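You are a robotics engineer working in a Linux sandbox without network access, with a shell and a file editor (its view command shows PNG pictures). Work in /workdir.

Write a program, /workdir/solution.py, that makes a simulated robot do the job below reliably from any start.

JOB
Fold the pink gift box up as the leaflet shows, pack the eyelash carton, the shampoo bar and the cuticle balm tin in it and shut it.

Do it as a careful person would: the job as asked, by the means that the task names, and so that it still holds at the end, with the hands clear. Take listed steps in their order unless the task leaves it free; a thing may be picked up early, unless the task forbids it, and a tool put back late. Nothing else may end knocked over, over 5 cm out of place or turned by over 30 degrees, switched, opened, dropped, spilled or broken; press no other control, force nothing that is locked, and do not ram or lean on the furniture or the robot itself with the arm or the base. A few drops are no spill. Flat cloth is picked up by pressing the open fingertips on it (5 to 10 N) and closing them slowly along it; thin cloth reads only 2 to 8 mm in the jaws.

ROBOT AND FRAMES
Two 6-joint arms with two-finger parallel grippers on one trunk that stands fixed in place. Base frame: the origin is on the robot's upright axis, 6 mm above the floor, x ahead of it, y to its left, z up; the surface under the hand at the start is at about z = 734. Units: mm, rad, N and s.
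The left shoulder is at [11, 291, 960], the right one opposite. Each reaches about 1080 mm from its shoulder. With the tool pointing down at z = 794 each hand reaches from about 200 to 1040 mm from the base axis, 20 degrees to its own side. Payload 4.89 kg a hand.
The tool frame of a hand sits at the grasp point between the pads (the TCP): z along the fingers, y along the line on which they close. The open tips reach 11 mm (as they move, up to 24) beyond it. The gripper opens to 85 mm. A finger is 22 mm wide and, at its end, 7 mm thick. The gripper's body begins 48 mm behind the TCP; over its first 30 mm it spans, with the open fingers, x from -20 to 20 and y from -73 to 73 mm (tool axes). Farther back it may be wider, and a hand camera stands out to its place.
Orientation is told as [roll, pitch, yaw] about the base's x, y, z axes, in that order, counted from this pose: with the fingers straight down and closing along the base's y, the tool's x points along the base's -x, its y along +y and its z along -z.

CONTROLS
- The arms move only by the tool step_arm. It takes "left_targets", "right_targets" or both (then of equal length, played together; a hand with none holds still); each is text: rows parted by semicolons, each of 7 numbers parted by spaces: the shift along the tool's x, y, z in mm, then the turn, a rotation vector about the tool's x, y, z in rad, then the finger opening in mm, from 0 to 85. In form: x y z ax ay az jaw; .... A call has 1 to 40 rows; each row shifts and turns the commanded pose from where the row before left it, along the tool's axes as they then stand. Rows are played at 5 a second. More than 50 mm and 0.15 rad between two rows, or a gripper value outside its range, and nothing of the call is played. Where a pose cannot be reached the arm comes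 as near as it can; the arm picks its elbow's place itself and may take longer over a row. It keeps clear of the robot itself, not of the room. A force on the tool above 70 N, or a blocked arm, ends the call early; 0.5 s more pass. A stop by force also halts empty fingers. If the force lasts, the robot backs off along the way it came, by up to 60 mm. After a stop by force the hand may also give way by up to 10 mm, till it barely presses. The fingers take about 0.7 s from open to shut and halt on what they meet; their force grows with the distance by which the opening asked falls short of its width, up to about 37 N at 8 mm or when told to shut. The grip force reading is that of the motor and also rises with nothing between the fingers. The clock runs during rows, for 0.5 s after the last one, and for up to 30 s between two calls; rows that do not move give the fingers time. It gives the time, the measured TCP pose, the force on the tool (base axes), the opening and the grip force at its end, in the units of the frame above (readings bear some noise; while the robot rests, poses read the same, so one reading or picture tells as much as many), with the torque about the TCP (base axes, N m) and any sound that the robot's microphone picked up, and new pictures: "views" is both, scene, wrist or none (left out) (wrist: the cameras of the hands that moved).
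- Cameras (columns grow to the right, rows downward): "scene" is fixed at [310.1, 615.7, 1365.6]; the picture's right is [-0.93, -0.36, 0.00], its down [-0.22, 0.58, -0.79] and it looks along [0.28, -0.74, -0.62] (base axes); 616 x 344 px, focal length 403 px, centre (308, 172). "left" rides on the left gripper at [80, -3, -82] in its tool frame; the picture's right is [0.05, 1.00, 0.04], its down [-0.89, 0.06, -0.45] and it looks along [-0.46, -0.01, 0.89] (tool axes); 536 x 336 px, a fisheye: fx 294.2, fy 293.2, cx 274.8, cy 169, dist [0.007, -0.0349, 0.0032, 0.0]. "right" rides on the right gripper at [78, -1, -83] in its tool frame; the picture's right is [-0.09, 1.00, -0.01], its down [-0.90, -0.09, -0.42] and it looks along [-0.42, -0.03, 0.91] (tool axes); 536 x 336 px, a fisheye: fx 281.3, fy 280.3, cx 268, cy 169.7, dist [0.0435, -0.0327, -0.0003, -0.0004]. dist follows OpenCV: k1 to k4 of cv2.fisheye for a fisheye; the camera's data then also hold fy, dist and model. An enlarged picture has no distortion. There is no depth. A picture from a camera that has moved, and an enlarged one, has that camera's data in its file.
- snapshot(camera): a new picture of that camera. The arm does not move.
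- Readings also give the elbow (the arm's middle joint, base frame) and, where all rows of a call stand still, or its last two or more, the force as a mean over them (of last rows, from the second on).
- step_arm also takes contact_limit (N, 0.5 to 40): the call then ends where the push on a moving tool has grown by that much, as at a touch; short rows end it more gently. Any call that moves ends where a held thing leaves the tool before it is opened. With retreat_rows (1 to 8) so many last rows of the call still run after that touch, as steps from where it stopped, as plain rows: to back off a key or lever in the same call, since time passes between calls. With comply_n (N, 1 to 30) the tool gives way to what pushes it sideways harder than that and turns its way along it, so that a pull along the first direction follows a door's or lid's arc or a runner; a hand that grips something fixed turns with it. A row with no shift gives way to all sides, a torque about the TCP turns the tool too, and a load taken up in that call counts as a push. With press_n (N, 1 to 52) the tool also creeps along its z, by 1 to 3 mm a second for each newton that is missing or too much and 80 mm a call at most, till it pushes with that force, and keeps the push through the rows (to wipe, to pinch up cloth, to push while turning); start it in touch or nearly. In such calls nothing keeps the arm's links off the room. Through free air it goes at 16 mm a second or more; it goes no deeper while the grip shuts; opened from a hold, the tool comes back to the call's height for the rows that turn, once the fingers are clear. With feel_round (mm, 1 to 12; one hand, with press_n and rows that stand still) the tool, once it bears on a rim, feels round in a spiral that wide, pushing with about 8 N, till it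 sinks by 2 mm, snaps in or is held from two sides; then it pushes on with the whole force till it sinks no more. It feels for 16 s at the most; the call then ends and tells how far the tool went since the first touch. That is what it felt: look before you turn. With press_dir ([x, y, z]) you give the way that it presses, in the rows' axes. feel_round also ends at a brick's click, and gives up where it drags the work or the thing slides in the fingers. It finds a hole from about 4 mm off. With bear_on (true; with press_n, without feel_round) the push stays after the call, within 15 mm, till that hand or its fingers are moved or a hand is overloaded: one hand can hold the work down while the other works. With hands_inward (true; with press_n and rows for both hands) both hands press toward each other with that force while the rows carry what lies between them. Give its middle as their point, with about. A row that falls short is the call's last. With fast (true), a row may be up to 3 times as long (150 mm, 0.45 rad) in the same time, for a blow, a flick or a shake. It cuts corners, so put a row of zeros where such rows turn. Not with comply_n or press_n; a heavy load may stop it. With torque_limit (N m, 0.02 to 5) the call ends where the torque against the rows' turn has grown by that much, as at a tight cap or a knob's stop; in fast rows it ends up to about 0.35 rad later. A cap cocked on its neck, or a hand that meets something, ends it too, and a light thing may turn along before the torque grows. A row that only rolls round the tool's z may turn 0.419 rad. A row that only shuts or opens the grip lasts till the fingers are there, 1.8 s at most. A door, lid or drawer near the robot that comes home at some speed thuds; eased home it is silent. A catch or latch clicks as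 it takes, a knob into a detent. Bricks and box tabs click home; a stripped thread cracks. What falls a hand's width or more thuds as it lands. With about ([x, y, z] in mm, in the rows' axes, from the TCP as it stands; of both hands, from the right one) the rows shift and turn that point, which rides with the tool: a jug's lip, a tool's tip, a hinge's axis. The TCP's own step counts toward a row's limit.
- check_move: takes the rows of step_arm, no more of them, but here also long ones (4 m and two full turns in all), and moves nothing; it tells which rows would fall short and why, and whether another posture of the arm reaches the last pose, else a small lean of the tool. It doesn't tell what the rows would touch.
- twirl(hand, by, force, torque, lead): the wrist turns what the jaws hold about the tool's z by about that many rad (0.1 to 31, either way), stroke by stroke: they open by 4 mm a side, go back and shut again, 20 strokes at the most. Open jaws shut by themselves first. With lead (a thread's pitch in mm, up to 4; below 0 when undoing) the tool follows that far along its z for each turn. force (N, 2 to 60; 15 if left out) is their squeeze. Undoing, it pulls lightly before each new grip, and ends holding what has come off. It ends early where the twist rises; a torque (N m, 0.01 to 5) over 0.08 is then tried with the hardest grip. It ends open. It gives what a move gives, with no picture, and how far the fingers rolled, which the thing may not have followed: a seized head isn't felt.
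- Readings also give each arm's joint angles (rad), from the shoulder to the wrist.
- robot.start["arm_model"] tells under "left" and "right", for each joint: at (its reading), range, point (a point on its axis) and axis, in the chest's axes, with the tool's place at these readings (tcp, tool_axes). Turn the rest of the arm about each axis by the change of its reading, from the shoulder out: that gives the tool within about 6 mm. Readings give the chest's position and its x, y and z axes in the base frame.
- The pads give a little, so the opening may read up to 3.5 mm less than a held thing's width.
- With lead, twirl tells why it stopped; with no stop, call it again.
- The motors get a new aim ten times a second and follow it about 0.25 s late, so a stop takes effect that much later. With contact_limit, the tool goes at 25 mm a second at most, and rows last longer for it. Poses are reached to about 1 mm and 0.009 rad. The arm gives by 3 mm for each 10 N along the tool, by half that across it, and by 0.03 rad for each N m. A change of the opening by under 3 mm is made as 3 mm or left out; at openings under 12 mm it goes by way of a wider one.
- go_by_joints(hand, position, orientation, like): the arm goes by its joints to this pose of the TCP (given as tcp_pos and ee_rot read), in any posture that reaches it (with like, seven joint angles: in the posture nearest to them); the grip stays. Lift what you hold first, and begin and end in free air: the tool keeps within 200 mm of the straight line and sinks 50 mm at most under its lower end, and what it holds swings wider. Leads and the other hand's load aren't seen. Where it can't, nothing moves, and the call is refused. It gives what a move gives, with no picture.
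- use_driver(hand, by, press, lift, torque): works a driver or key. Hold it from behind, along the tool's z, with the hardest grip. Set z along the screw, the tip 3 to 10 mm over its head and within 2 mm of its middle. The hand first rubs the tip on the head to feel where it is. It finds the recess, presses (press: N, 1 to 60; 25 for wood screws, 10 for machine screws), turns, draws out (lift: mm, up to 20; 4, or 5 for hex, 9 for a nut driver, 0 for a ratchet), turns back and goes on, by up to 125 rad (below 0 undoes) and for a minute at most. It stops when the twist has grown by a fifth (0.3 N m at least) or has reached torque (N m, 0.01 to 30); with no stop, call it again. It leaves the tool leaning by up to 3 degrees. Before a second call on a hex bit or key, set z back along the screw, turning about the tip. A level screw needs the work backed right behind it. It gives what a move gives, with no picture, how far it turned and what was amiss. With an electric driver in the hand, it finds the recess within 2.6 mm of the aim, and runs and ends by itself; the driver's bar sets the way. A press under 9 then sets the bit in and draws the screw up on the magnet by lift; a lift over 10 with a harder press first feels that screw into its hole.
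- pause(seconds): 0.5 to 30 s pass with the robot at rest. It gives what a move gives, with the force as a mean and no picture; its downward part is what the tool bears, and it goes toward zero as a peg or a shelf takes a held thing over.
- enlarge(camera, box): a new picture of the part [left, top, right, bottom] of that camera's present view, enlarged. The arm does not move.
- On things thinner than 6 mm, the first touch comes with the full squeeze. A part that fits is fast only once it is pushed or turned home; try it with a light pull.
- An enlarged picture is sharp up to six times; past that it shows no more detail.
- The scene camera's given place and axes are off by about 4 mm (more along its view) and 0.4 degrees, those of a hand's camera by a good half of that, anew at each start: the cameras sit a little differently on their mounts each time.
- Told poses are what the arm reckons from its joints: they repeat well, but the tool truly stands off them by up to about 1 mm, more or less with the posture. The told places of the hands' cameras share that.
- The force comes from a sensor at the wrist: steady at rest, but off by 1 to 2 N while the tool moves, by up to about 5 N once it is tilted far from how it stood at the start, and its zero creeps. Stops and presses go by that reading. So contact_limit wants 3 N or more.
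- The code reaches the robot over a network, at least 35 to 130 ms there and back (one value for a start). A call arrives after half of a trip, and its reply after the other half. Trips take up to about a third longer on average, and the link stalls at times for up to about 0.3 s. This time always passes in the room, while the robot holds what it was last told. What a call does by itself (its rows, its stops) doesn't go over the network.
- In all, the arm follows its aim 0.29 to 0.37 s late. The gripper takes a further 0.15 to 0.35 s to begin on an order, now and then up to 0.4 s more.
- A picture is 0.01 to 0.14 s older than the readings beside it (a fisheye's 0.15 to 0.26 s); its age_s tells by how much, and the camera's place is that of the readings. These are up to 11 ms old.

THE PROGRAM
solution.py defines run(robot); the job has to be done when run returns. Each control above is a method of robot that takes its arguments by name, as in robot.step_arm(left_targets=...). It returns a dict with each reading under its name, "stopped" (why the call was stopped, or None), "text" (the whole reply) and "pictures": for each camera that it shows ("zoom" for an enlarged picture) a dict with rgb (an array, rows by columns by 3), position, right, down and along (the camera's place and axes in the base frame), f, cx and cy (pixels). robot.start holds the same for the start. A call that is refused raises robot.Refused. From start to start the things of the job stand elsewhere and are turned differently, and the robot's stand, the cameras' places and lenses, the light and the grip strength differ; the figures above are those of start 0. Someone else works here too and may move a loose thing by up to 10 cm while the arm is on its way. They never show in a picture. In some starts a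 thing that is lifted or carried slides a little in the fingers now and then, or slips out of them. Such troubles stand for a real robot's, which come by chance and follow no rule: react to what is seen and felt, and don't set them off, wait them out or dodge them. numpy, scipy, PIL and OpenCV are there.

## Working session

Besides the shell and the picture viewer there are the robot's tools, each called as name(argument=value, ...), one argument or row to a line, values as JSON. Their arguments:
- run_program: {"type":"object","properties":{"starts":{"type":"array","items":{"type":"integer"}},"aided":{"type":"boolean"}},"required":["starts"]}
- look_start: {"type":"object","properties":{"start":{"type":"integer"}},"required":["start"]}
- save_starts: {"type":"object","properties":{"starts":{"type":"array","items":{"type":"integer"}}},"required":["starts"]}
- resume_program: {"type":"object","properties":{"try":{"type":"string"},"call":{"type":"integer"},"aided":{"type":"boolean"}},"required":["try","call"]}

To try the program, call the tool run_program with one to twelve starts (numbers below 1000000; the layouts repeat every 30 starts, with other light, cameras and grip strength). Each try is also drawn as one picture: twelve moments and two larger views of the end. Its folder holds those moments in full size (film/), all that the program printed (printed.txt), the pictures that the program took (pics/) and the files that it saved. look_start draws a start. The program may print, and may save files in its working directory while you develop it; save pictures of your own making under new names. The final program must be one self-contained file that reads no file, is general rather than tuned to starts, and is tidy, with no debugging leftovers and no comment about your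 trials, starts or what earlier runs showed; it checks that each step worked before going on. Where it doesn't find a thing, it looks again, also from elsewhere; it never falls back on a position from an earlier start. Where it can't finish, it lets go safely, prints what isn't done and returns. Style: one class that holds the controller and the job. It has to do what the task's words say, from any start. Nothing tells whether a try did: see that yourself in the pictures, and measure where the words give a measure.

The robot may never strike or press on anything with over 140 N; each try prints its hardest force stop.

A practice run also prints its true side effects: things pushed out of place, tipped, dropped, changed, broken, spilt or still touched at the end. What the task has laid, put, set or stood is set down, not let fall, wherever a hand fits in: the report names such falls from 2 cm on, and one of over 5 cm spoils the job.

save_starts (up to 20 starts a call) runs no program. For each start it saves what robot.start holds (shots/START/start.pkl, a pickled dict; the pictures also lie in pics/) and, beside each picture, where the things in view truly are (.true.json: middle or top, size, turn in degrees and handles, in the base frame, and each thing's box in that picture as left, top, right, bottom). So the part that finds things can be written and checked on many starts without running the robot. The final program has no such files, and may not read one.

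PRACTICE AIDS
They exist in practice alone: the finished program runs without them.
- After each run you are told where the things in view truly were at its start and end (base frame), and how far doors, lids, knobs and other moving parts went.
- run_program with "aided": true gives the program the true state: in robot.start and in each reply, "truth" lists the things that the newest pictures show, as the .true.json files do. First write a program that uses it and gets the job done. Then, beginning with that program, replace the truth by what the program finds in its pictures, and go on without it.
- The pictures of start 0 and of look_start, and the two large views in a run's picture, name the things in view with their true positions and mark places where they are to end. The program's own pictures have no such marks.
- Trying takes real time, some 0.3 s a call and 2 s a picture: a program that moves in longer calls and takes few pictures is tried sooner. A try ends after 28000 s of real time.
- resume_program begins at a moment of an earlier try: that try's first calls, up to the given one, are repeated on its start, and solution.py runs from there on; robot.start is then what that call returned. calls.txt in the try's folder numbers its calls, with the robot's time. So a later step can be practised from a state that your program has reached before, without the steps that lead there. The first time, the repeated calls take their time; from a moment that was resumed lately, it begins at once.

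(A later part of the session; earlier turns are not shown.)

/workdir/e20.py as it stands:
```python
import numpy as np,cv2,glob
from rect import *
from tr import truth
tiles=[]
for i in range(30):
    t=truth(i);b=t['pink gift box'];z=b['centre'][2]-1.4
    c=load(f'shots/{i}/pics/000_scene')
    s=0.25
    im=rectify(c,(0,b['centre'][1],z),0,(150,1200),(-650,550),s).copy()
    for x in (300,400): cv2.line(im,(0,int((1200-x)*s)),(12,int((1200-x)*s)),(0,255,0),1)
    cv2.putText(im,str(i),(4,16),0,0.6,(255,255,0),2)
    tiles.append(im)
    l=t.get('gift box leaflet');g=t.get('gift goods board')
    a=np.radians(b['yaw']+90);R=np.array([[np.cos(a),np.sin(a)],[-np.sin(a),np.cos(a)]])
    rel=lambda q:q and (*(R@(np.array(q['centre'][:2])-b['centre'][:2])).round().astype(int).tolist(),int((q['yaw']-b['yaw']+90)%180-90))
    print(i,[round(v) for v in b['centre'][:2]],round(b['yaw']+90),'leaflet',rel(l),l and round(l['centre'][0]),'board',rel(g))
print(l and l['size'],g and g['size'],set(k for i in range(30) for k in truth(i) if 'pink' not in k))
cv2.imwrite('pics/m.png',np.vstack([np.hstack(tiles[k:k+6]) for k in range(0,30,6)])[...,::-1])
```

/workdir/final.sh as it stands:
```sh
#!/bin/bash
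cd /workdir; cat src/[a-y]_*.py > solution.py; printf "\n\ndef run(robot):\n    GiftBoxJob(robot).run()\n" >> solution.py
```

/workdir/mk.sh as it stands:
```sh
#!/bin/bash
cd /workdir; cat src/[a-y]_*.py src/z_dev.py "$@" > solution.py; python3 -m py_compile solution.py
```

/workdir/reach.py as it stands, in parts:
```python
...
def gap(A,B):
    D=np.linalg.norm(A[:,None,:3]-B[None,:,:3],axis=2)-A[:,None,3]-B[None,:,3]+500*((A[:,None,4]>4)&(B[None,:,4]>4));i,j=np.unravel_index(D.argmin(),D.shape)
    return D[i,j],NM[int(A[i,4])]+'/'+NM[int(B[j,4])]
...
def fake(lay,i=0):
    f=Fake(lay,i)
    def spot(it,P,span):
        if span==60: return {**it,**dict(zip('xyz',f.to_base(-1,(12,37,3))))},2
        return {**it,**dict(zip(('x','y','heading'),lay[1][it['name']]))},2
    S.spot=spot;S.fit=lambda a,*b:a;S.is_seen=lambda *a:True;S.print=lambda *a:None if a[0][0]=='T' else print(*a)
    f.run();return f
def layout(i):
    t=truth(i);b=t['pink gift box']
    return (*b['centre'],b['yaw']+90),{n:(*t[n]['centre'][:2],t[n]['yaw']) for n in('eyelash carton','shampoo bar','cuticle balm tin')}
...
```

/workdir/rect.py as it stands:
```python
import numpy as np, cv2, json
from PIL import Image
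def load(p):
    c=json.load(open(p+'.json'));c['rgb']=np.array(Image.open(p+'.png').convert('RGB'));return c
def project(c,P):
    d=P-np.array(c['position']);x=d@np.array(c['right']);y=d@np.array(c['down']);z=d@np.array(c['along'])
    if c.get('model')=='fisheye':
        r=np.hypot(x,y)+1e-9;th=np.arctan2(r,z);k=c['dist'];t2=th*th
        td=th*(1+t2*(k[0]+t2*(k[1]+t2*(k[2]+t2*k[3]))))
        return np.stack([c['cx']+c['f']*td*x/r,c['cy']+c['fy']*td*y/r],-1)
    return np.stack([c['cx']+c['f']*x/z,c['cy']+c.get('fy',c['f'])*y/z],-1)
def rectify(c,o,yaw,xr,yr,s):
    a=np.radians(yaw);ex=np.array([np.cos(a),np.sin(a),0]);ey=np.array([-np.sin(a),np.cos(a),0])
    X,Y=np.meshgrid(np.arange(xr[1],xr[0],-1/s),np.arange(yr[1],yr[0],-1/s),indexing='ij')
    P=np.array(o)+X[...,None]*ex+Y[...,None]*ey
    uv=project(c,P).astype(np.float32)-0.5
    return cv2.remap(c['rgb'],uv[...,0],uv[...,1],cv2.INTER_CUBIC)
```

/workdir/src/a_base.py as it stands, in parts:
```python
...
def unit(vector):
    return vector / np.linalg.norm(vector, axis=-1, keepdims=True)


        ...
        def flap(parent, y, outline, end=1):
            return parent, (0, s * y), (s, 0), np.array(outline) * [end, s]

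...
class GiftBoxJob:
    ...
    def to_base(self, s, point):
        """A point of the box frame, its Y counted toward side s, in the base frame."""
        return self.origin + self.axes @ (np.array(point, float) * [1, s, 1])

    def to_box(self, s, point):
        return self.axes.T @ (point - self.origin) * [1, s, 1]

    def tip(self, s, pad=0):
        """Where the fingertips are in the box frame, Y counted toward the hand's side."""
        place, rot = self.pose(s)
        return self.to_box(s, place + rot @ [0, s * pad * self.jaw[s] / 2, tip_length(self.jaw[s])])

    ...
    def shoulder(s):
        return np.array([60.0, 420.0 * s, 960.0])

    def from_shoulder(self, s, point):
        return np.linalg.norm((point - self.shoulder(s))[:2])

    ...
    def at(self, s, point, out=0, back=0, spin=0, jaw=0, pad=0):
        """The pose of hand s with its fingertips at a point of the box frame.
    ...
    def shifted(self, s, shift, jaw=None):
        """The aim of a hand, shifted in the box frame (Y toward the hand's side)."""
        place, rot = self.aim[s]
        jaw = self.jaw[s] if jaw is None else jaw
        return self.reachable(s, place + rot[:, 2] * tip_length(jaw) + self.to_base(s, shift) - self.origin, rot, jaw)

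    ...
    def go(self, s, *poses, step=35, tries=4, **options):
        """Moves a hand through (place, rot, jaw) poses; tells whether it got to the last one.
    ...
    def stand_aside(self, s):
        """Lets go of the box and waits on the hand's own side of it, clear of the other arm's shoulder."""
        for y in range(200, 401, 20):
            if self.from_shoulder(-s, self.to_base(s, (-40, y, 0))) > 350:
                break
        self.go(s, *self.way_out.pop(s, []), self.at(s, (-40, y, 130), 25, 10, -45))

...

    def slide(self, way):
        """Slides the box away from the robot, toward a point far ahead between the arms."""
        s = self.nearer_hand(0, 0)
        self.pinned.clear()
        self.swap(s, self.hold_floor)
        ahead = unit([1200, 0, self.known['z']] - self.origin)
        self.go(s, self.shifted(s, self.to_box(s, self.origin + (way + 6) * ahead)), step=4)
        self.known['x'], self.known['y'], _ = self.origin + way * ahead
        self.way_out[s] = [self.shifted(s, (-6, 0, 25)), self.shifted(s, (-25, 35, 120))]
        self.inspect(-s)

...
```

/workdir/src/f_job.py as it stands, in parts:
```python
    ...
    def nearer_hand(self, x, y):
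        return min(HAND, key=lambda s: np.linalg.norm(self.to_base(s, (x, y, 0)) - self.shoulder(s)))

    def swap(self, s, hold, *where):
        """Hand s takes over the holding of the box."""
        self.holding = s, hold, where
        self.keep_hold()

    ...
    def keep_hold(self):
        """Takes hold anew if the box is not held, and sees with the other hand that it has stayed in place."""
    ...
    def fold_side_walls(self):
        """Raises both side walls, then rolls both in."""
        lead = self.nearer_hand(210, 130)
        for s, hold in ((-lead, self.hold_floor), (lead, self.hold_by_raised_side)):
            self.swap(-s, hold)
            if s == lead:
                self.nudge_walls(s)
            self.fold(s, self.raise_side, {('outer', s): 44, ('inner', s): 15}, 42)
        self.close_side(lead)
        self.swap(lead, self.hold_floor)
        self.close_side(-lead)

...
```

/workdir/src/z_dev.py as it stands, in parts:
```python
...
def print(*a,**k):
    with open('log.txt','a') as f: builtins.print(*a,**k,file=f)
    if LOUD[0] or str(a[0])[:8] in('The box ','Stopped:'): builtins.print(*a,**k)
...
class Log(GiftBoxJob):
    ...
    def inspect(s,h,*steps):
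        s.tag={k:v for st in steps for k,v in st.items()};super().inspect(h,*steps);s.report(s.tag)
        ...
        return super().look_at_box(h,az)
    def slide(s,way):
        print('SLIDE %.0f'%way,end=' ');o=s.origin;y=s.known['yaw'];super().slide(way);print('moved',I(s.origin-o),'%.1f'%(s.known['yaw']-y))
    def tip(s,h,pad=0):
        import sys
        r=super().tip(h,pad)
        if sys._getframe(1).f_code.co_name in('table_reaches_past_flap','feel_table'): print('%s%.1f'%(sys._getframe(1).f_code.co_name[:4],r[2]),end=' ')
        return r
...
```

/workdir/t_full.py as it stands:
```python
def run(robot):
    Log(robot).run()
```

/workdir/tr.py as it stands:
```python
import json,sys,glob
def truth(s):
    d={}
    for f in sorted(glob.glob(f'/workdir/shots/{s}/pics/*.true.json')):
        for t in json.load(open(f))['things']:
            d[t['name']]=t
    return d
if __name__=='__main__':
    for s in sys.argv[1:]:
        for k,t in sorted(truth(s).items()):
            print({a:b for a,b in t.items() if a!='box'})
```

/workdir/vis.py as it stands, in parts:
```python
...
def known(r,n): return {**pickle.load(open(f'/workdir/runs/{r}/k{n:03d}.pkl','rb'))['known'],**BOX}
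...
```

```bash
cd /workdir && cat src/d_lid.py src/e_pack.py; cat reach.py; cat e23.py
```

```text
    # ---- the lid ----

    def fold_wing(self, s):
        """Twists a lid wing forward between loose fingers, then squeezes it against the lid."""
        def pose(point, swing, out, jaw, pad=0):
            frame = turn('y', -lean)
            a, b, c = Rotation.from_matrix(frame @ turn('z', swing - 90) @ turn('y', -out)).as_euler('XYZ', True)
            return self.at(s, LID_CREASE + frame @ point, -a, -b, c, jaw, pad)

        def fork(a, jaw=12, away=0):
            out = np.interp(a, [0, 90], [22, 35])
            radius = 19 + away * sin(out)
            return pose((-radius * sin(a), 82 + radius * cos(a), 50 + away * cos(out)), a, out, jaw)

        def front(x, y, jaw, z=56):
            return pose((x, y, z), 0, np.interp(y, [70, 130], [44, 28]), jaw, -1)

        for lean in range(3, 25, 3):
            if self.posture(s, *front(-15, 55, 17)[:2])[0] > 14:
                break
        self.go(s, self.at(s, (0, 180, 180), 20, 10, -90, 70), fork(0, 70, 60), fork(0, 70), fork(0))
        self.go(s, *map(fork, range(10, 131, 10)))
        self.wait(3)
        self.go(s, *map(fork, range(120, 69, -10)), fork(65, 40), fork(65, 40, 65))
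        self.go(s, front(-10, 135, 40, 105), front(0, 130, 40))
        self.go(s, front(-18, 118, 50), front(-35, 99, 58), step=8)
        self.go(s, front(-36, 80, 47), front(-30, 65, 35), front(-21, 57, 25), front(-15, 55, 17), step=4)
        self.wait(6)
        self.go(s, front(-21, 57, 25), front(-30, 65, 35), front(-36, 80, 47), front(-38, 125, 50), step=6)
        self.go(s, self.at(s, (-10, 175, 130), 25, 10, -90, 50))

    @staticmethod
    def lid_point(lean, bend, along, off=0):
        """A point (X, 0, Z) at a distance past the tuck's crease (before it: on the lid) and off the card."""
        angle = lean + bend * (along > 0)
        return np.array([55 - 104.6 * sin(lean) - along * sin(angle) + off * cos(angle), 0,
                         60.4 + 104.6 * cos(lean) + along * cos(angle) + off * sin(angle)])

    def crease_tuck(self, s):
        """With the tuck flap loosely between the pads, rights the lid, bends the flap forward and the lid back."""
        def fork(lean, bend, away=0, jaw=12, y=0):
            back = np.clip(lean + bend, 0, 50)
            skew = 47 * sin(lean + bend - back)
            point = self.lid_point(lean, bend, 6) + turn('y', -back) @ [-skew / 2, y, away]
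            return self.at(s, point, y / 26, back, -90, min(jaw + abs(skew), 85))

        seen = self.known['lid'], self.known['tuck']
        upright = min(seen[0], 0), seen[1]
        way = [*np.linspace(seen, upright, 8), *np.linspace(upright, (-55, 105), 16)]
        self.go(s, self.at(s, (0, 170, 200), 10, 5, -90, 70), fork(*seen, 30, 70, 130), fork(*seen, 19, 70))
        self.go(s, fork(*seen, 6, 40), fork(*seen))
        self.go(s, *(fork(*angles) for angles in way), step=10)
        self.wait(5)
        self.go(s, *(fork(-55 * k, 105 * k) for k in np.linspace(1, 0.55, 8)), fork(-30, 58, 0, 50), step=10)
        self.go(s, fork(-30, 58, 70, 50), self.at(s, (0, 100, 220), 10, 20, -90, 50))

    def shut_lid(self, s):
        """One fingertip on the tuck flap and one on the lid steer the flap in behind the front wall.

        A lid that has sprung back half way is first opened again.
        """
        def push(lean, bend=62, up=0):
            jaw = np.interp(lean, [-10, 20], [0, 52])
            return self.at(s, self.lid_point(lean, bend, 33, 1.4) + [0, 0, up], 0, 10, -90, jaw, -1)

        def both(lean, bend):
            front = self.lid_point(lean, bend, 33, 1.4)
            x, _, z = self.lid_point(lean, bend, -45, 2.4) - front
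            return self.at(s, front, 0, np.degrees(np.arctan2(z, x)), -90, 52, -1)

        if self.known['lid'] > 20 and self.known['lid'] + self.known['tuck'] < 130:
            self.crease_tuck(s)
        self.go(s, push(10, up=45), push(-42, up=48), push(-45))
        self.go(s, *map(push, range(-40, 21, 5)), step=12)
        self.go(s, *map(push, range(22, 51, 2)))
        self.go(s, *(push(50 + k / 2, 60 + 6 * k) for k in range(1, 9)), step=2)
        self.go(s, *(both(lean, 110) for lean in range(56, 69, 2)), both(70, 105), step=3)
        self.go(s, *(self.at(s, (0.42 * back - 57, 0, 63), 0, back, -90, 52, -1) for back in range(20, -3, -2)))
        self.go(s, self.shifted(s, (0, 0, 30)), self.at(s, (-35, 0, 90), 0, 0, -90))
        self.go(s, self.at(s, (-35, 0, 57), 0, 0, -90), step=3)
        self.wait(6)
        self.go(s, self.at(s, (-35, 0, 120), 0, 0, -90), step=10)

    # ---- packing ----

    def gripping(self, s, point, heading, width, jaw, overhang=0, lean=15):
        """The pose that has the middle of a held thing at a point, the wrist leaning to its camera."""
        axes = turn('z', heading)
        place, rot, _ = self.reachable(s, point - overhang * axes[:, 0], axes @ turn('y', -lean) @ DOWN, width)
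        return place, rot, float(np.clip(jaw, 0, 85))

    def grips(self, s):
        return self.reading[HAND[s] + '_finger_force'] > 3 and self.width(s) > 30

    def pick(self, s, item):
        """Takes an item across its width; tells whether it is in the fingers.

        Fingers that stick between the item and its neighbour open a little to make room.
        """
        width, apart = item['width'], item['width'] + item['room']

        def pose(z, jaw):
            point = np.array([item['x'], item['y'], self.known['z'] + z])
            return self.gripping(s, point, self.grip_heading(s, item), width, jaw)

        self.go(s, pose(60, 85))
        last_look = [self.picture(s)]
        if not is_seen(fit(item, last_look, dict.fromkeys(ITEM_SPREAD, 1), (10, 5)), last_look):
            return False
        self.go(s, pose(50, apart), pose(35, apart), step=8)
        for highest in (13.5, 18):
            self.go(s, pose(-3, apart), step=3, contact_limit=4)
            foot = self.tip(s)[2]
            if foot < highest:
                break
            self.go(s, pose(foot + 2, apart), pose(foot + 2, width + 26))
            self.go(s, pose(foot + 2, apart))
        else:
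            self.go(s, pose(60, apart))
            return False
        self.go(s, pose(foot + 4, apart))
        for more in (0, 3):
            self.go(s, pose(foot + 4, width - item['squeeze'] - more))
            if self.grips(s):
                break
        self.go(s, pose(40, self.jaw[s]), step=10)
        return self.grips(s)

    def overhang(self, s, item):
        """How far the held item's middle is seen to lie beyond the fingertips, along its length."""
        pictures = [self.picture(s)]
        place, rot = self.pose(s)
        foot, along = place + rot[:, 2] * tip_length(self.width(s)) - [0, 0, 7], unit(rot[:, 0] * [-1, -1, 0])
        trials = [fit(self.item_at({**item, 'heading': bearing(*along[:2])}, foot + offset * along), pictures,
                      {'x': 4, 'y': 4, 'z': 1, 'heading': 2, 'length': 2, 'width': 2}, (12, 6, 3))
                  for offset in sorted(range(-30, 31, 6), key=abs)]
        found = max(trials, key=lambda trial: agreement(trial, pictures)[0] + 4 * (trial is trials[0]))
        return (place_of(found) - foot) @ along

    def slope(self, s):
        """The direction of the fingers in the box frame."""
        return self.to_box(s, self.origin + self.aim[s][1][:, 2])

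    def let_go(self, s):
        self.go(s, self.shifted(s, (0, 0, 0), min(self.width(s) + 6, 85)))
        self.go(s, self.shifted(s, -30 * self.slope(s)), step=10)

    def set_down(self, s):
        """Lowers what the hand holds onto whatever is under it."""
        if self.grips(s):
            self.go(s, self.shifted(s, (0, 0, -self.tip(s)[2])), step=4, contact_limit=5)
            self.let_go(s)

    def put(self, s, item, x, y, support, spin, lean=15):
        """Carries the held item past the rim at (x, y) and sets it down; tells whether that worked.

        With less lean than it was picked with, its far end is set down first. An item that catches on
        the rim is taken back to where it lay.
        """
        width, jaw, heading = self.width(s), self.jaw[s], self.known['yaw'] + s * spin

        def pose(point, *how):
            return self.gripping(s, self.to_base(s, point), heading, width, jaw, *how)

        self.stopped_at = self.pose(s)[0]
        aside, beside = self.shifted(s, (0, max(0, 210 - self.tip(s)[1]), 0)), pose((-10, 210, 40))
        half_turn = turn('z', (heading - self.grip_heading(s, item)) / 2)
        low = [self.shifted(s, (0, 0, 0)), aside, ((aside[0] + beside[0]) / 2, half_turn @ aside[1], jaw), beside]
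        self.go(s, *low[1:], step=25)
        overhang = np.clip(self.overhang(s, item), -28, 28)
        high = [pose((-10, 180, 80)), pose((-20, 130, 80)), pose((-20, y, 80)), pose((x, y, 88 - lean), overhang, lean)]
        self.go(s, *high, step=25)
        if not self.grips(s):
            self.hints.append(self.stopped_at)
            self.go(s, *high[::-1])
            return False
        slope, foot = self.slope(s), support + 5 + (item['length'] / 2 + max(overhang, 4)) * sin(15 - lean)
        self.go(s, pose((x, y, 60) + slope * (foot - 60) / slope[2], overhang, lean), step=4, contact_limit=5)
        if self.tip(s)[2] > 55:
            self.go(s, *(low + high)[::-1], step=25)
            self.set_down(s)
            return False
        self.let_go(s)
        self.go(s, *(self.shifted(s, shift) for shift in ((-10, 0, 35), (-40, 0, 55), (-50, 40, 115))))
        return True

    def seen_in_box(self, s, item, support, strictness):
        """Looks down into the box; tells whether the item lies there."""
        middle = self.to_base(s, (0, 0, support))
        pictures = [self.look_at(s, middle, self.known['yaw'] - s * azimuth, slant, 330)
                    for azimuth, slant in ((25, 20), (70, 15))]
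        return spot(self.item_at(item, middle), pictures, 60)[1] > strictness * item['likeness_in_box']

    def pack(self, s, kind, x, y, support, **how):
        """Brings one of the goods into the box. One that was lost on the way is sought on the table first."""
        carried = None
        for _ in range(5):
            self.keep_hold()
            self.stand_aside(s)
            item = self.find_item(s, kind)
            if item and not self.pick(s, item):
                continue
            carried = item or carried
            if item and not self.put(s, item, x, y, support, **how):
                continue
            if carried and self.seen_in_box(s, carried, support, 1 if item else 0.87):
                self.inspect(s)
                return
        raise RuntimeError(f"the {kind['name']} did not get into the box")
"""offline: play the whole job on a fake robot for each layout; report the auto-lean per stage and rows out of reach"""
import numpy as np,sys,io,contextlib,pickle,inspect
from tr import truth
import solution as S
from scipy.spatial.transform import Rotation
SKIP={'go','play','at','reachable','shifted','pose','edge','fork','push','inner','front','both','on_lid','gripping','<genexpr>','<lambda>','<listcomp>','feel_table','bear_on_edge','press','look_at','stage','carry'}
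def stage():
    f=sys._getframe(1)
    while f.f_code.co_name in SKIP: f=f.f_back
    return f.f_code.co_name
def spheres(h,p,R,jaw):
    base=np.array([60,420.*h,960]);w=p-242*R[:,2]-base;sw=S.bearing(*w[:2])+h*np.degrees(np.arcsin(min(1,133/np.hypot(*w[:2]))))
    u=np.array([S.cos(sw),S.sin(sw),0]);n=np.array([-u[1],u[0],0]);link=S.unit(np.cross(R[:,2],n));w2=w-100*link;w1=w2+127*h*n
    d=np.hypot(w1@u,w1[2]);el=np.arctan2(w1[2],w1@u)+np.arccos(np.clip((425**2+d*d-392**2)/(850*d),-1,1));e=425*(np.cos(el)*u+[0,0,np.sin(el)]);m=-h*n;t=p-base
    caps=[(138*m,e+138*m,55),(e+140*m,e,58),(e,w1,40),(w1,w2,42),(w2-20*link,w,42),(w-20*R[:,2],t-100*R[:,2],42),(t+R@[0,55,-70],t+R@[0,-55,-70],20),(t+R@[80,0,-100],t+R@[-40,0,-100],20)]
    caps+=[(t+R@[0,k*50,-60],t+R@[0,k*(jaw/2+5),10],12) for k in(1,-1)]
    return np.vstack([np.c_[np.linspace(a,b,int(np.linalg.norm(a-b)/25)+2)+base,np.full((int(np.linalg.norm(a-b)/25)+2,2),[r,i])] for i,(a,b,r) in enumerate(caps)])
NM='up elb fore w1 w2 w3 kn cam f f'.split()
def gap(A,B):
    D=np.linalg.norm(A[:,None,:3]-B[None,:,:3],axis=2)-A[:,None,3]-B[None,:,3]+500*((A[:,None,4]>4)&(B[None,:,4]>4));i,j=np.unravel_index(D.argmin(),D.shape)
    return D[i,j],NM[int(A[i,4])]+'/'+NM[int(B[j,4])]
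class Fake(S.GiftBoxJob):
    def __init__(s,lay,i=0):
        class R: start=pickle.load(open(f'shots/{i}/start.pkl','rb'));Refused=KeyError
        super().__init__(R);s.tilt={};s.short={};s.rows=0;s.gap={};s.lay=lay;s.held=False;s.trail=[]
    def reachable(s,h,p,rot,*a):
        r=super().reachable(h,p,rot,*a);k=stage()+S.HAND[h][0].upper();s.tilt[k]=max(s.tilt.get(k,0),np.degrees(Rotation.from_matrix(rot.T@r[1]).magnitude()));return r
    def play(s,h,rows,**k):
        other=spheres(-h,*s.aim[-h],s.jaw[-h]);k=stage()+S.HAND[h][0].upper()
        for p,R,j in rows[::-1][::2]:
            me=spheres(h,p,R,j);s.gap[k]=min(s.gap.get(k,(999,'')),gap(me,other));s.trail.append((k,me))
            sp,ro=s.posture(h,p,R);s.rows+=1
            if sp<2 or abs(ro)>174 or sp>600: s.short[k]=(int(sp),int(ro))
        s.aim[h]=rows[-1][:2];s.jaw[h]=rows[-1][2];return dict(stopped=None,text='')
    def wait(s,t):pass
    def picture(s,h):pass
    def pose(s,h):return s.aim[h] if hasattr(s,'aim') else super().pose(h)
    def width(s,h):return s.jaw[h] if hasattr(s,'jaw') else 85
    def force(s,h):return np.zeros(3)
    def holds(s,h):return h in s.pinned
    def press(s,h,way,push): s.go(h,*way);s.way_out[h]=way[::-1];s.go(h,s.shifted(h,(0,0,-10)));s.pinned[h]=1
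    def feel_table(s,h,f,pad): s.go(h,f(0));return 0
    def inspect(s,h,*steps):
        s.look_at_box(h)
        for e in steps: s.known.update(e)
    def find_blank(s):
        s.known.update(zip(('x','y','z','yaw'),s.lay[0]))
        for h in S.HAND:
            t=s.to_base(h,(50,0,0))
            for a,sl in((-30,40),(30,20),(90,40)): s.look_at(h,t,s.easiest_heading(h,t)-h*a,sl,400)
            s.stand_aside(h)
    def table_reaches_past_flap(s,h):
        super().table_reaches_past_flap(h);s.probes=getattr(s,'probes',0)+1;return s.probes>1 or abs(s.known['yaw'])<42
    def grips(s,h):return s.held
    def lock_side(s,h): super().lock_side(h);return True
    def pick(s,h,it): s.held=True;return super().pick(h,it)
    def let_go(s,h): s.held=False;super().let_go(h)
    def overhang(s,*a): return 0
def fake(lay,i=0):
    f=Fake(lay,i)
    def spot(it,P,span):
        if span==60: return {**it,**dict(zip('xyz',f.to_base(-1,(12,37,3))))},2
        return {**it,**dict(zip(('x','y','heading'),lay[1][it['name']]))},2
    S.spot=spot;S.fit=lambda a,*b:a;S.is_seen=lambda *a:True;S.print=lambda *a:None if a[0][0]=='T' else print(*a)
    f.run();return f
def layout(i):
    t=truth(i);b=t['pink gift box']
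    return (*b['centre'],b['yaw']+90),{n:(*t[n]['centre'][:2],t[n]['yaw']) for n in('eyelash carton','shampoo bar','cuticle balm tin')}
def line(f,lim=(45,20)):
    return ' '.join('%s:%d'%q for q in f.tilt.items() if q[1]>8)+' '+str(f.short or '')+'| '+' '.join('%s:%d(%s)'%(k,*v) for k,v in f.gap.items() if v[0]<(lim[0] if 'up' in v[1] or 'elb' in v[1] else lim[1]))
if __name__=='__main__':
    for i in map(int,sys.argv[1:] or range(30)):
        l=layout(i);print(i,S.I(np.array(l[0])[[0,1,3]]),line(fake(l,i)))
from e21 import *
import re
rng=np.random.default_rng(2)
for n in range(120):
    l=layout(n%30);c=np.array(l[0][:2])+rng.uniform(-30,30,2);yaw=np.clip(l[0][3]+rng.uniform(-25,25),-62,58)
    g={k:(v[0]+rng.uniform(-40,40),v[1]+rng.uniform(-40,40),rng.uniform(0,180)) for k,v in l[1].items()}
    f=fake(((*c,740,yaw),g))
    bad={k:v for k,v in f.short.items() if v[0]<2 or abs(v[1])>174}
    near={k:v for k,v in f.near.items() if v[0]<255 and not re.match('stand_as|look_at|find_|hold_floor|table_',k)}
    gaps={k:(int(v[0]),v[1]) for k,v in f.gap.items() if v[0]<(20 if 'up' in v[1] or 'elb' in v[1] else -3)}
    tilt={k:int(v) for k,v in f.tilt.items() if v>27}
    if bad or near or gaps or tilt: print(n%30,S.I((*c,yaw)),*(str(x)[:110] for x in(bad,near,gaps,tilt) if x))
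```

```bash
cd /workdir && cat runs/0[56]*/log.txt | grep -oE ' z -?[0-9.]+' | awk '{print $2}' | sort -n | tr '\n' ' '; echo; python3 e20.py | cut -c1-150; cat e21.py
```

```text
-2.1 -1.9 -1.7 -1.5 -1.3 -1.3 -1.2 -1.2 -1.1 -1.1 -1.1 -1.0 -1.0 -1.0 -1.0 -1.0 -0.9 -0.9 -0.9 -0.8 -0.8 -0.8 -0.7 -0.7 -0.6 -0.6 -0.5 -0.5 -0.4 -0.4 -0.4 -0.3 -0.3 -0.3 -0.3 -0.2 -0.2 -0.2 -0.2 -0.2 -0.2 -0.1 -0.1 -0.1 -0.0 -0.0 0.0 0.0 0.1 0.1 0.1 0.2 0.2 0.2 0.3 0.3 0.4 0.8 0.8 0.9 
0 [588, 2] 22 leaflet None None board (-203, -283, 54)
1 [703, 63] 6 leaflet None None board (-90, -351, 84)
2 [699, 273] -37 leaflet None None board None
3 [561, 103] -29 leaflet None None board (267, -255, -73)
4 [673, 232] 31 leaflet None None board (-105, -446, 49)
5 [569, 214] -29 leaflet None None board (296, -384, -44)
6 [668, 103] -19 leaflet None None board (105, -314, 5)
7 [696, -41] 22 leaflet None None board (-194, -312, 50)
8 [690, -198] -18 leaflet None None board (121, -318, 75)
9 [566, -2] 18 leaflet None None board None
10 [668, 1] 6 leaflet None None board (-61, -310, -1)
11 [550, 345] -6 leaflet None None board (111, -469, -36)
12 [670, -140] -60 leaflet None None board (231, -235, 9)
13 [414, 444] -21 leaflet None None board (391, -309, -63)
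14 [594, 345] 39 leaflet None None board (-149, -341, -67)
15 [564, 13] 33 leaflet None None board (-186, -254, 82)
16 [627, 118] 2 leaflet None None board None
17 [568, -23] 24 leaflet None None board None
18 [744, 232] -16 leaflet None None board (64, -458, -3)
19 [706, 294] -16 leaflet None None board (115, -364, 2)
20 [496, 231] -43 leaflet (334, 276, 56) 928 board (411, -184, 75)
21 [588, 122] 51 leaflet None None board None
22 [625, 71] 7 leaflet None None board None
23 [653, 197] 9 leaflet None None board (91, -417, 51)
24 [587, 320] 3 leaflet None None board None
25 [505, 137] 40 leaflet None None board (-259, -429, -13)
26 [500, 320] -20 leaflet None None board (269, -244, 62)
27 [588, 344] -17 leaflet None None board (158, -350, 2)
28 [721, 281] 3 leaflet None None board (70, -404, 44)
29 [668, -26] -1 leaflet None None board None
None None {'eyelash carton', 'shampoo bar', 'gift goods board', 'gift box leaflet', 'cuticle balm tin'}
from reach import *
import reach
old=Fake.play
def play(s,h,rows,**k):
    st=stage()+S.HAND[h][0].upper()
    if not hasattr(s,'near'): s.near={};s.poses=[]
    for p,R,j in rows:
        d=s.from_shoulder(h,p-242*R[:,2]);sp=s.posture(h,p,R)[0]
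        s.near[st]=min(s.near.get(st,(999,0)),(round(d),round(sp)));s.poses.append((st,h,p,R,j,d,sp))
    return old(s,h,rows,**k)
Fake.play=play
if __name__=='__main__':
  for i in range(30):
    l=layout(i);f=fake(l,i)
    print(i,S.I(np.array(l[0])[[0,1,3]]),sorted(f.near.items(),key=lambda q:q[1])[:4])
```

```bash
cd /workdir && python3 - <<'E'
p='src/a_base.py';s=open(p).read()
i=s.index('    def slide(self, way):')
s=s[:i]+'''    def slide(self, way, toward=(1200, 0)):
        """Slides the box with the hand that holds it, by default toward a point far ahead between the arms."""
        s = self.holding[0]
        direction = unit(np.array([*toward[:2], self.known['z']]) - self.origin)
        self.go(s, self.shifted(s, self.to_box(s, self.origin + (way + 6) * direction)), step=4)
        self.known['x'], self.known['y'], _ = self.origin + way * direction
        self.way_out[s] = [self.shifted(s, (-6, 0, 25)), self.shifted(s, (-22, 35, 115))]
        self.inspect(-s)

    def make_room(self):
        """Slides the box ahead till neither wrist is cramped by its shoulder."""
        way = max(least - self.from_shoulder(s, self.to_base(s, point))
                  for s in HAND for point, least in (((0, 0, 0), 470), ((-40, 345, 0), 295)))
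        if way > 20:
            self.pinned.clear()
            self.swap(self.nearer_hand(0, 0), self.hold_floor)
            self.slide(min(way, 110))

    def feel_height(self, s, x, y):
        """The height at which the shut fingers, coming down at a place in the box frame, meet something."""
        def pose(z):
            return self.at(s, (x, y, z), spin=-45)

        self.go(s, pose(50), pose(35))
        self.go(s, pose(-8), step=3, contact_limit=4)
        height = self.tip(s)[2]
        self.go(s, pose(50))
        return height

    def free_flap_end(self, s):
        """Slides the box till a finger finds bare table to bear on beyond the end of the hand's own side flap."""
        for _ in range(3):
            self.stand_aside(s)
            flap, *beyond = (self.feel_height(s, *place) for place in ((0, 200), (20, 245), (-20, 245)))
            if min(beyond) < flap - 6:
                self.slide(35)
            elif max(beyond) > flap:
                self.slide(35, self.to_base(-s, (0, 100, 0)))
            else:
                return
            self.keep_hold()
'''
open(p,'w').write(s)
p='src/f_job.py';s=open(p).read()
s=s.replace('''            self.swap(-s, hold)
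            if s == lead:''','''            self.swap(-s, hold)
            self.free_flap_end(s)
            if s == lead:''')
open(p,'w').write(s)
p='src/z_dev.py';s=open(p).read()
s=s.replace("def slide(s,way):","def slide(s,way,*a):").replace("super().slide(way)","super().slide(way,*a)").replace("in('table_reaches_past_flap','feel_table'): print('%s%.1f'%(sys._getframe(1).f_code.co_name[:4],r[2])","in('feel_height','feel_table'): print('%s%.1f'%(sys._getframe(1).f_code.co_name[5:9],r[2])")
open(p,'w').write(s)
p='reach.py';s=open(p).read()
a=s.index('    def table_reaches_past_flap');b=s.index('    def grips')
s=s[:a]+'''    def feel_height(s,h,x,y):
        super().feel_height(h,x,y);return 3 if y<220 else -7 if s.to_base(h,(x,y,0))[0]<getattr(s,'edge',0) else 0
'''+s[b:]
open(p,'w').write(s)
E
./mk.sh t_full.py; python3 reach.py | grep -E 'feel|slide|free' | cut -c1-260
```

```text
(no output)
```

```bash
cd /workdir && python3 - <<'E'
from e21 import *
for i in range(30):
    l=layout(i);f=fake(l,i)
    print(i,S.I(np.array(l[0])[[0,1,3]]),{k[-1]:(v,int(f.tilt[k]),int(f.gap[k][0])) for k,v in f.near.items() if 'feel_h' in k},end=' | ' if i%2==0 else '\n')
E
```

```text
0 (588,2,22) {'R': ((590, 324), 0, 206), 'L': ((403, 513), 0, 212)} | 1 (703,63,6) {'R': ((638, 278), 0, 214), 'L': ((555, 362), 0, 211)}
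2 (699,273,-37) {'L': ((759, 162), 0, 149), 'R': ((654, 260), 0, 185)} | 3 (561,103,-29) {'L': ((583, 322), 0, 183), 'R': ((433, 479), 0, 212)}
4 (673,232,31) {'R': ((798, 119), 0, 211), 'L': ((412, 504), 0, 212)} | 5 (569,214,-29) {'L': ((595, 309), 0, 164), 'R': ((522, 391), 0, 201)}
6 (668,103,-19) {'L': ((640, 271), 0, 197), 'R': ((531, 384), 0, 212)} | 7 (696,-41,22) {'R': ((689, 223), 0, 201), 'L': ((519, 395), 0, 212)}
8 (690,-198,-18) {'L': ((733, 181), 0, 214), 'R': ((481, 431), 0, 211)} | 9 (566,-2,18) {'R': ((547, 361), 0, 209), 'L': ((396, 514), 0, 212)}
10 (668,1,6) {'R': ((588, 326), 0, 214), 'L': ((533, 381), 0, 212)} | 11 (550,345,-6) {'R': ((629, 284), 0, 214), 'L': ((503, 397), 0, 160)}
12 (670,-140,-60) {'L': ((898, 12), 8, 165), 'R': ((384, 527), 0, 201)} | 13 (414,444,-21) {'R': ((636, 279), 0, 148), 'L': ((544, 379), 0, 138)}
14 (594,345,39) {'R': ((832, 84), 1, 212), 'L': ((322, 585), 0, 212)} | 15 (564,13,33) {'R': ((625, 286), 0, 195), 'L': ((358, 556), 0, 212)}
16 (627,118,2) {'R': ((571, 345), 0, 214), 'L': ((493, 420), 0, 206)} | 17 (568,-23,24) {'R': ((575, 333), 0, 202), 'L': ((394, 517), 0, 212)}
18 (744,232,-16) {'R': ((673, 242), 0, 214), 'L': ((708, 204), 0, 171)} | 19 (706,294,-16) {'R': ((682, 234), 0, 214), 'L': ((682, 229), 0, 163)}
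20 (496,231,-43) {'L': ((574, 347), 0, 142), 'R': ((525, 388), 0, 150)} | 21 (588,122,51) {'R': ((803, 110), 0, 178), 'L': ((348, 568), 0, 212)}
22 (625,71,7) {'R': ((572, 340), 0, 214), 'L': ((472, 438), 0, 212)} | 23 (653,197,9) {'R': ((660, 255), 0, 214), 'L': ((487, 424), 0, 205)}
24 (587,320,3) {'R': ((658, 259), 0, 214), 'L': ((483, 426), 0, 178)} | 25 (505,137,40) {'R': ((729, 185), 0, 196), 'L': ((333, 583), 0, 212)}
26 (500,320,-20) {'R': ((570, 344), 0, 194), 'L': ((512, 396), 0, 146)} | 27 (588,344,-17) {'R': ((638, 277), 0, 213), 'L': ((590, 316), 0, 151)}
28 (721,281,3) {'R': ((738, 176), 0, 214), 'L': ((598, 312), 0, 191)} | 29 (668,-26,-1) {'L': ((571, 345), 0, 214), 'R': ((550, 367), 0, 211)}
```

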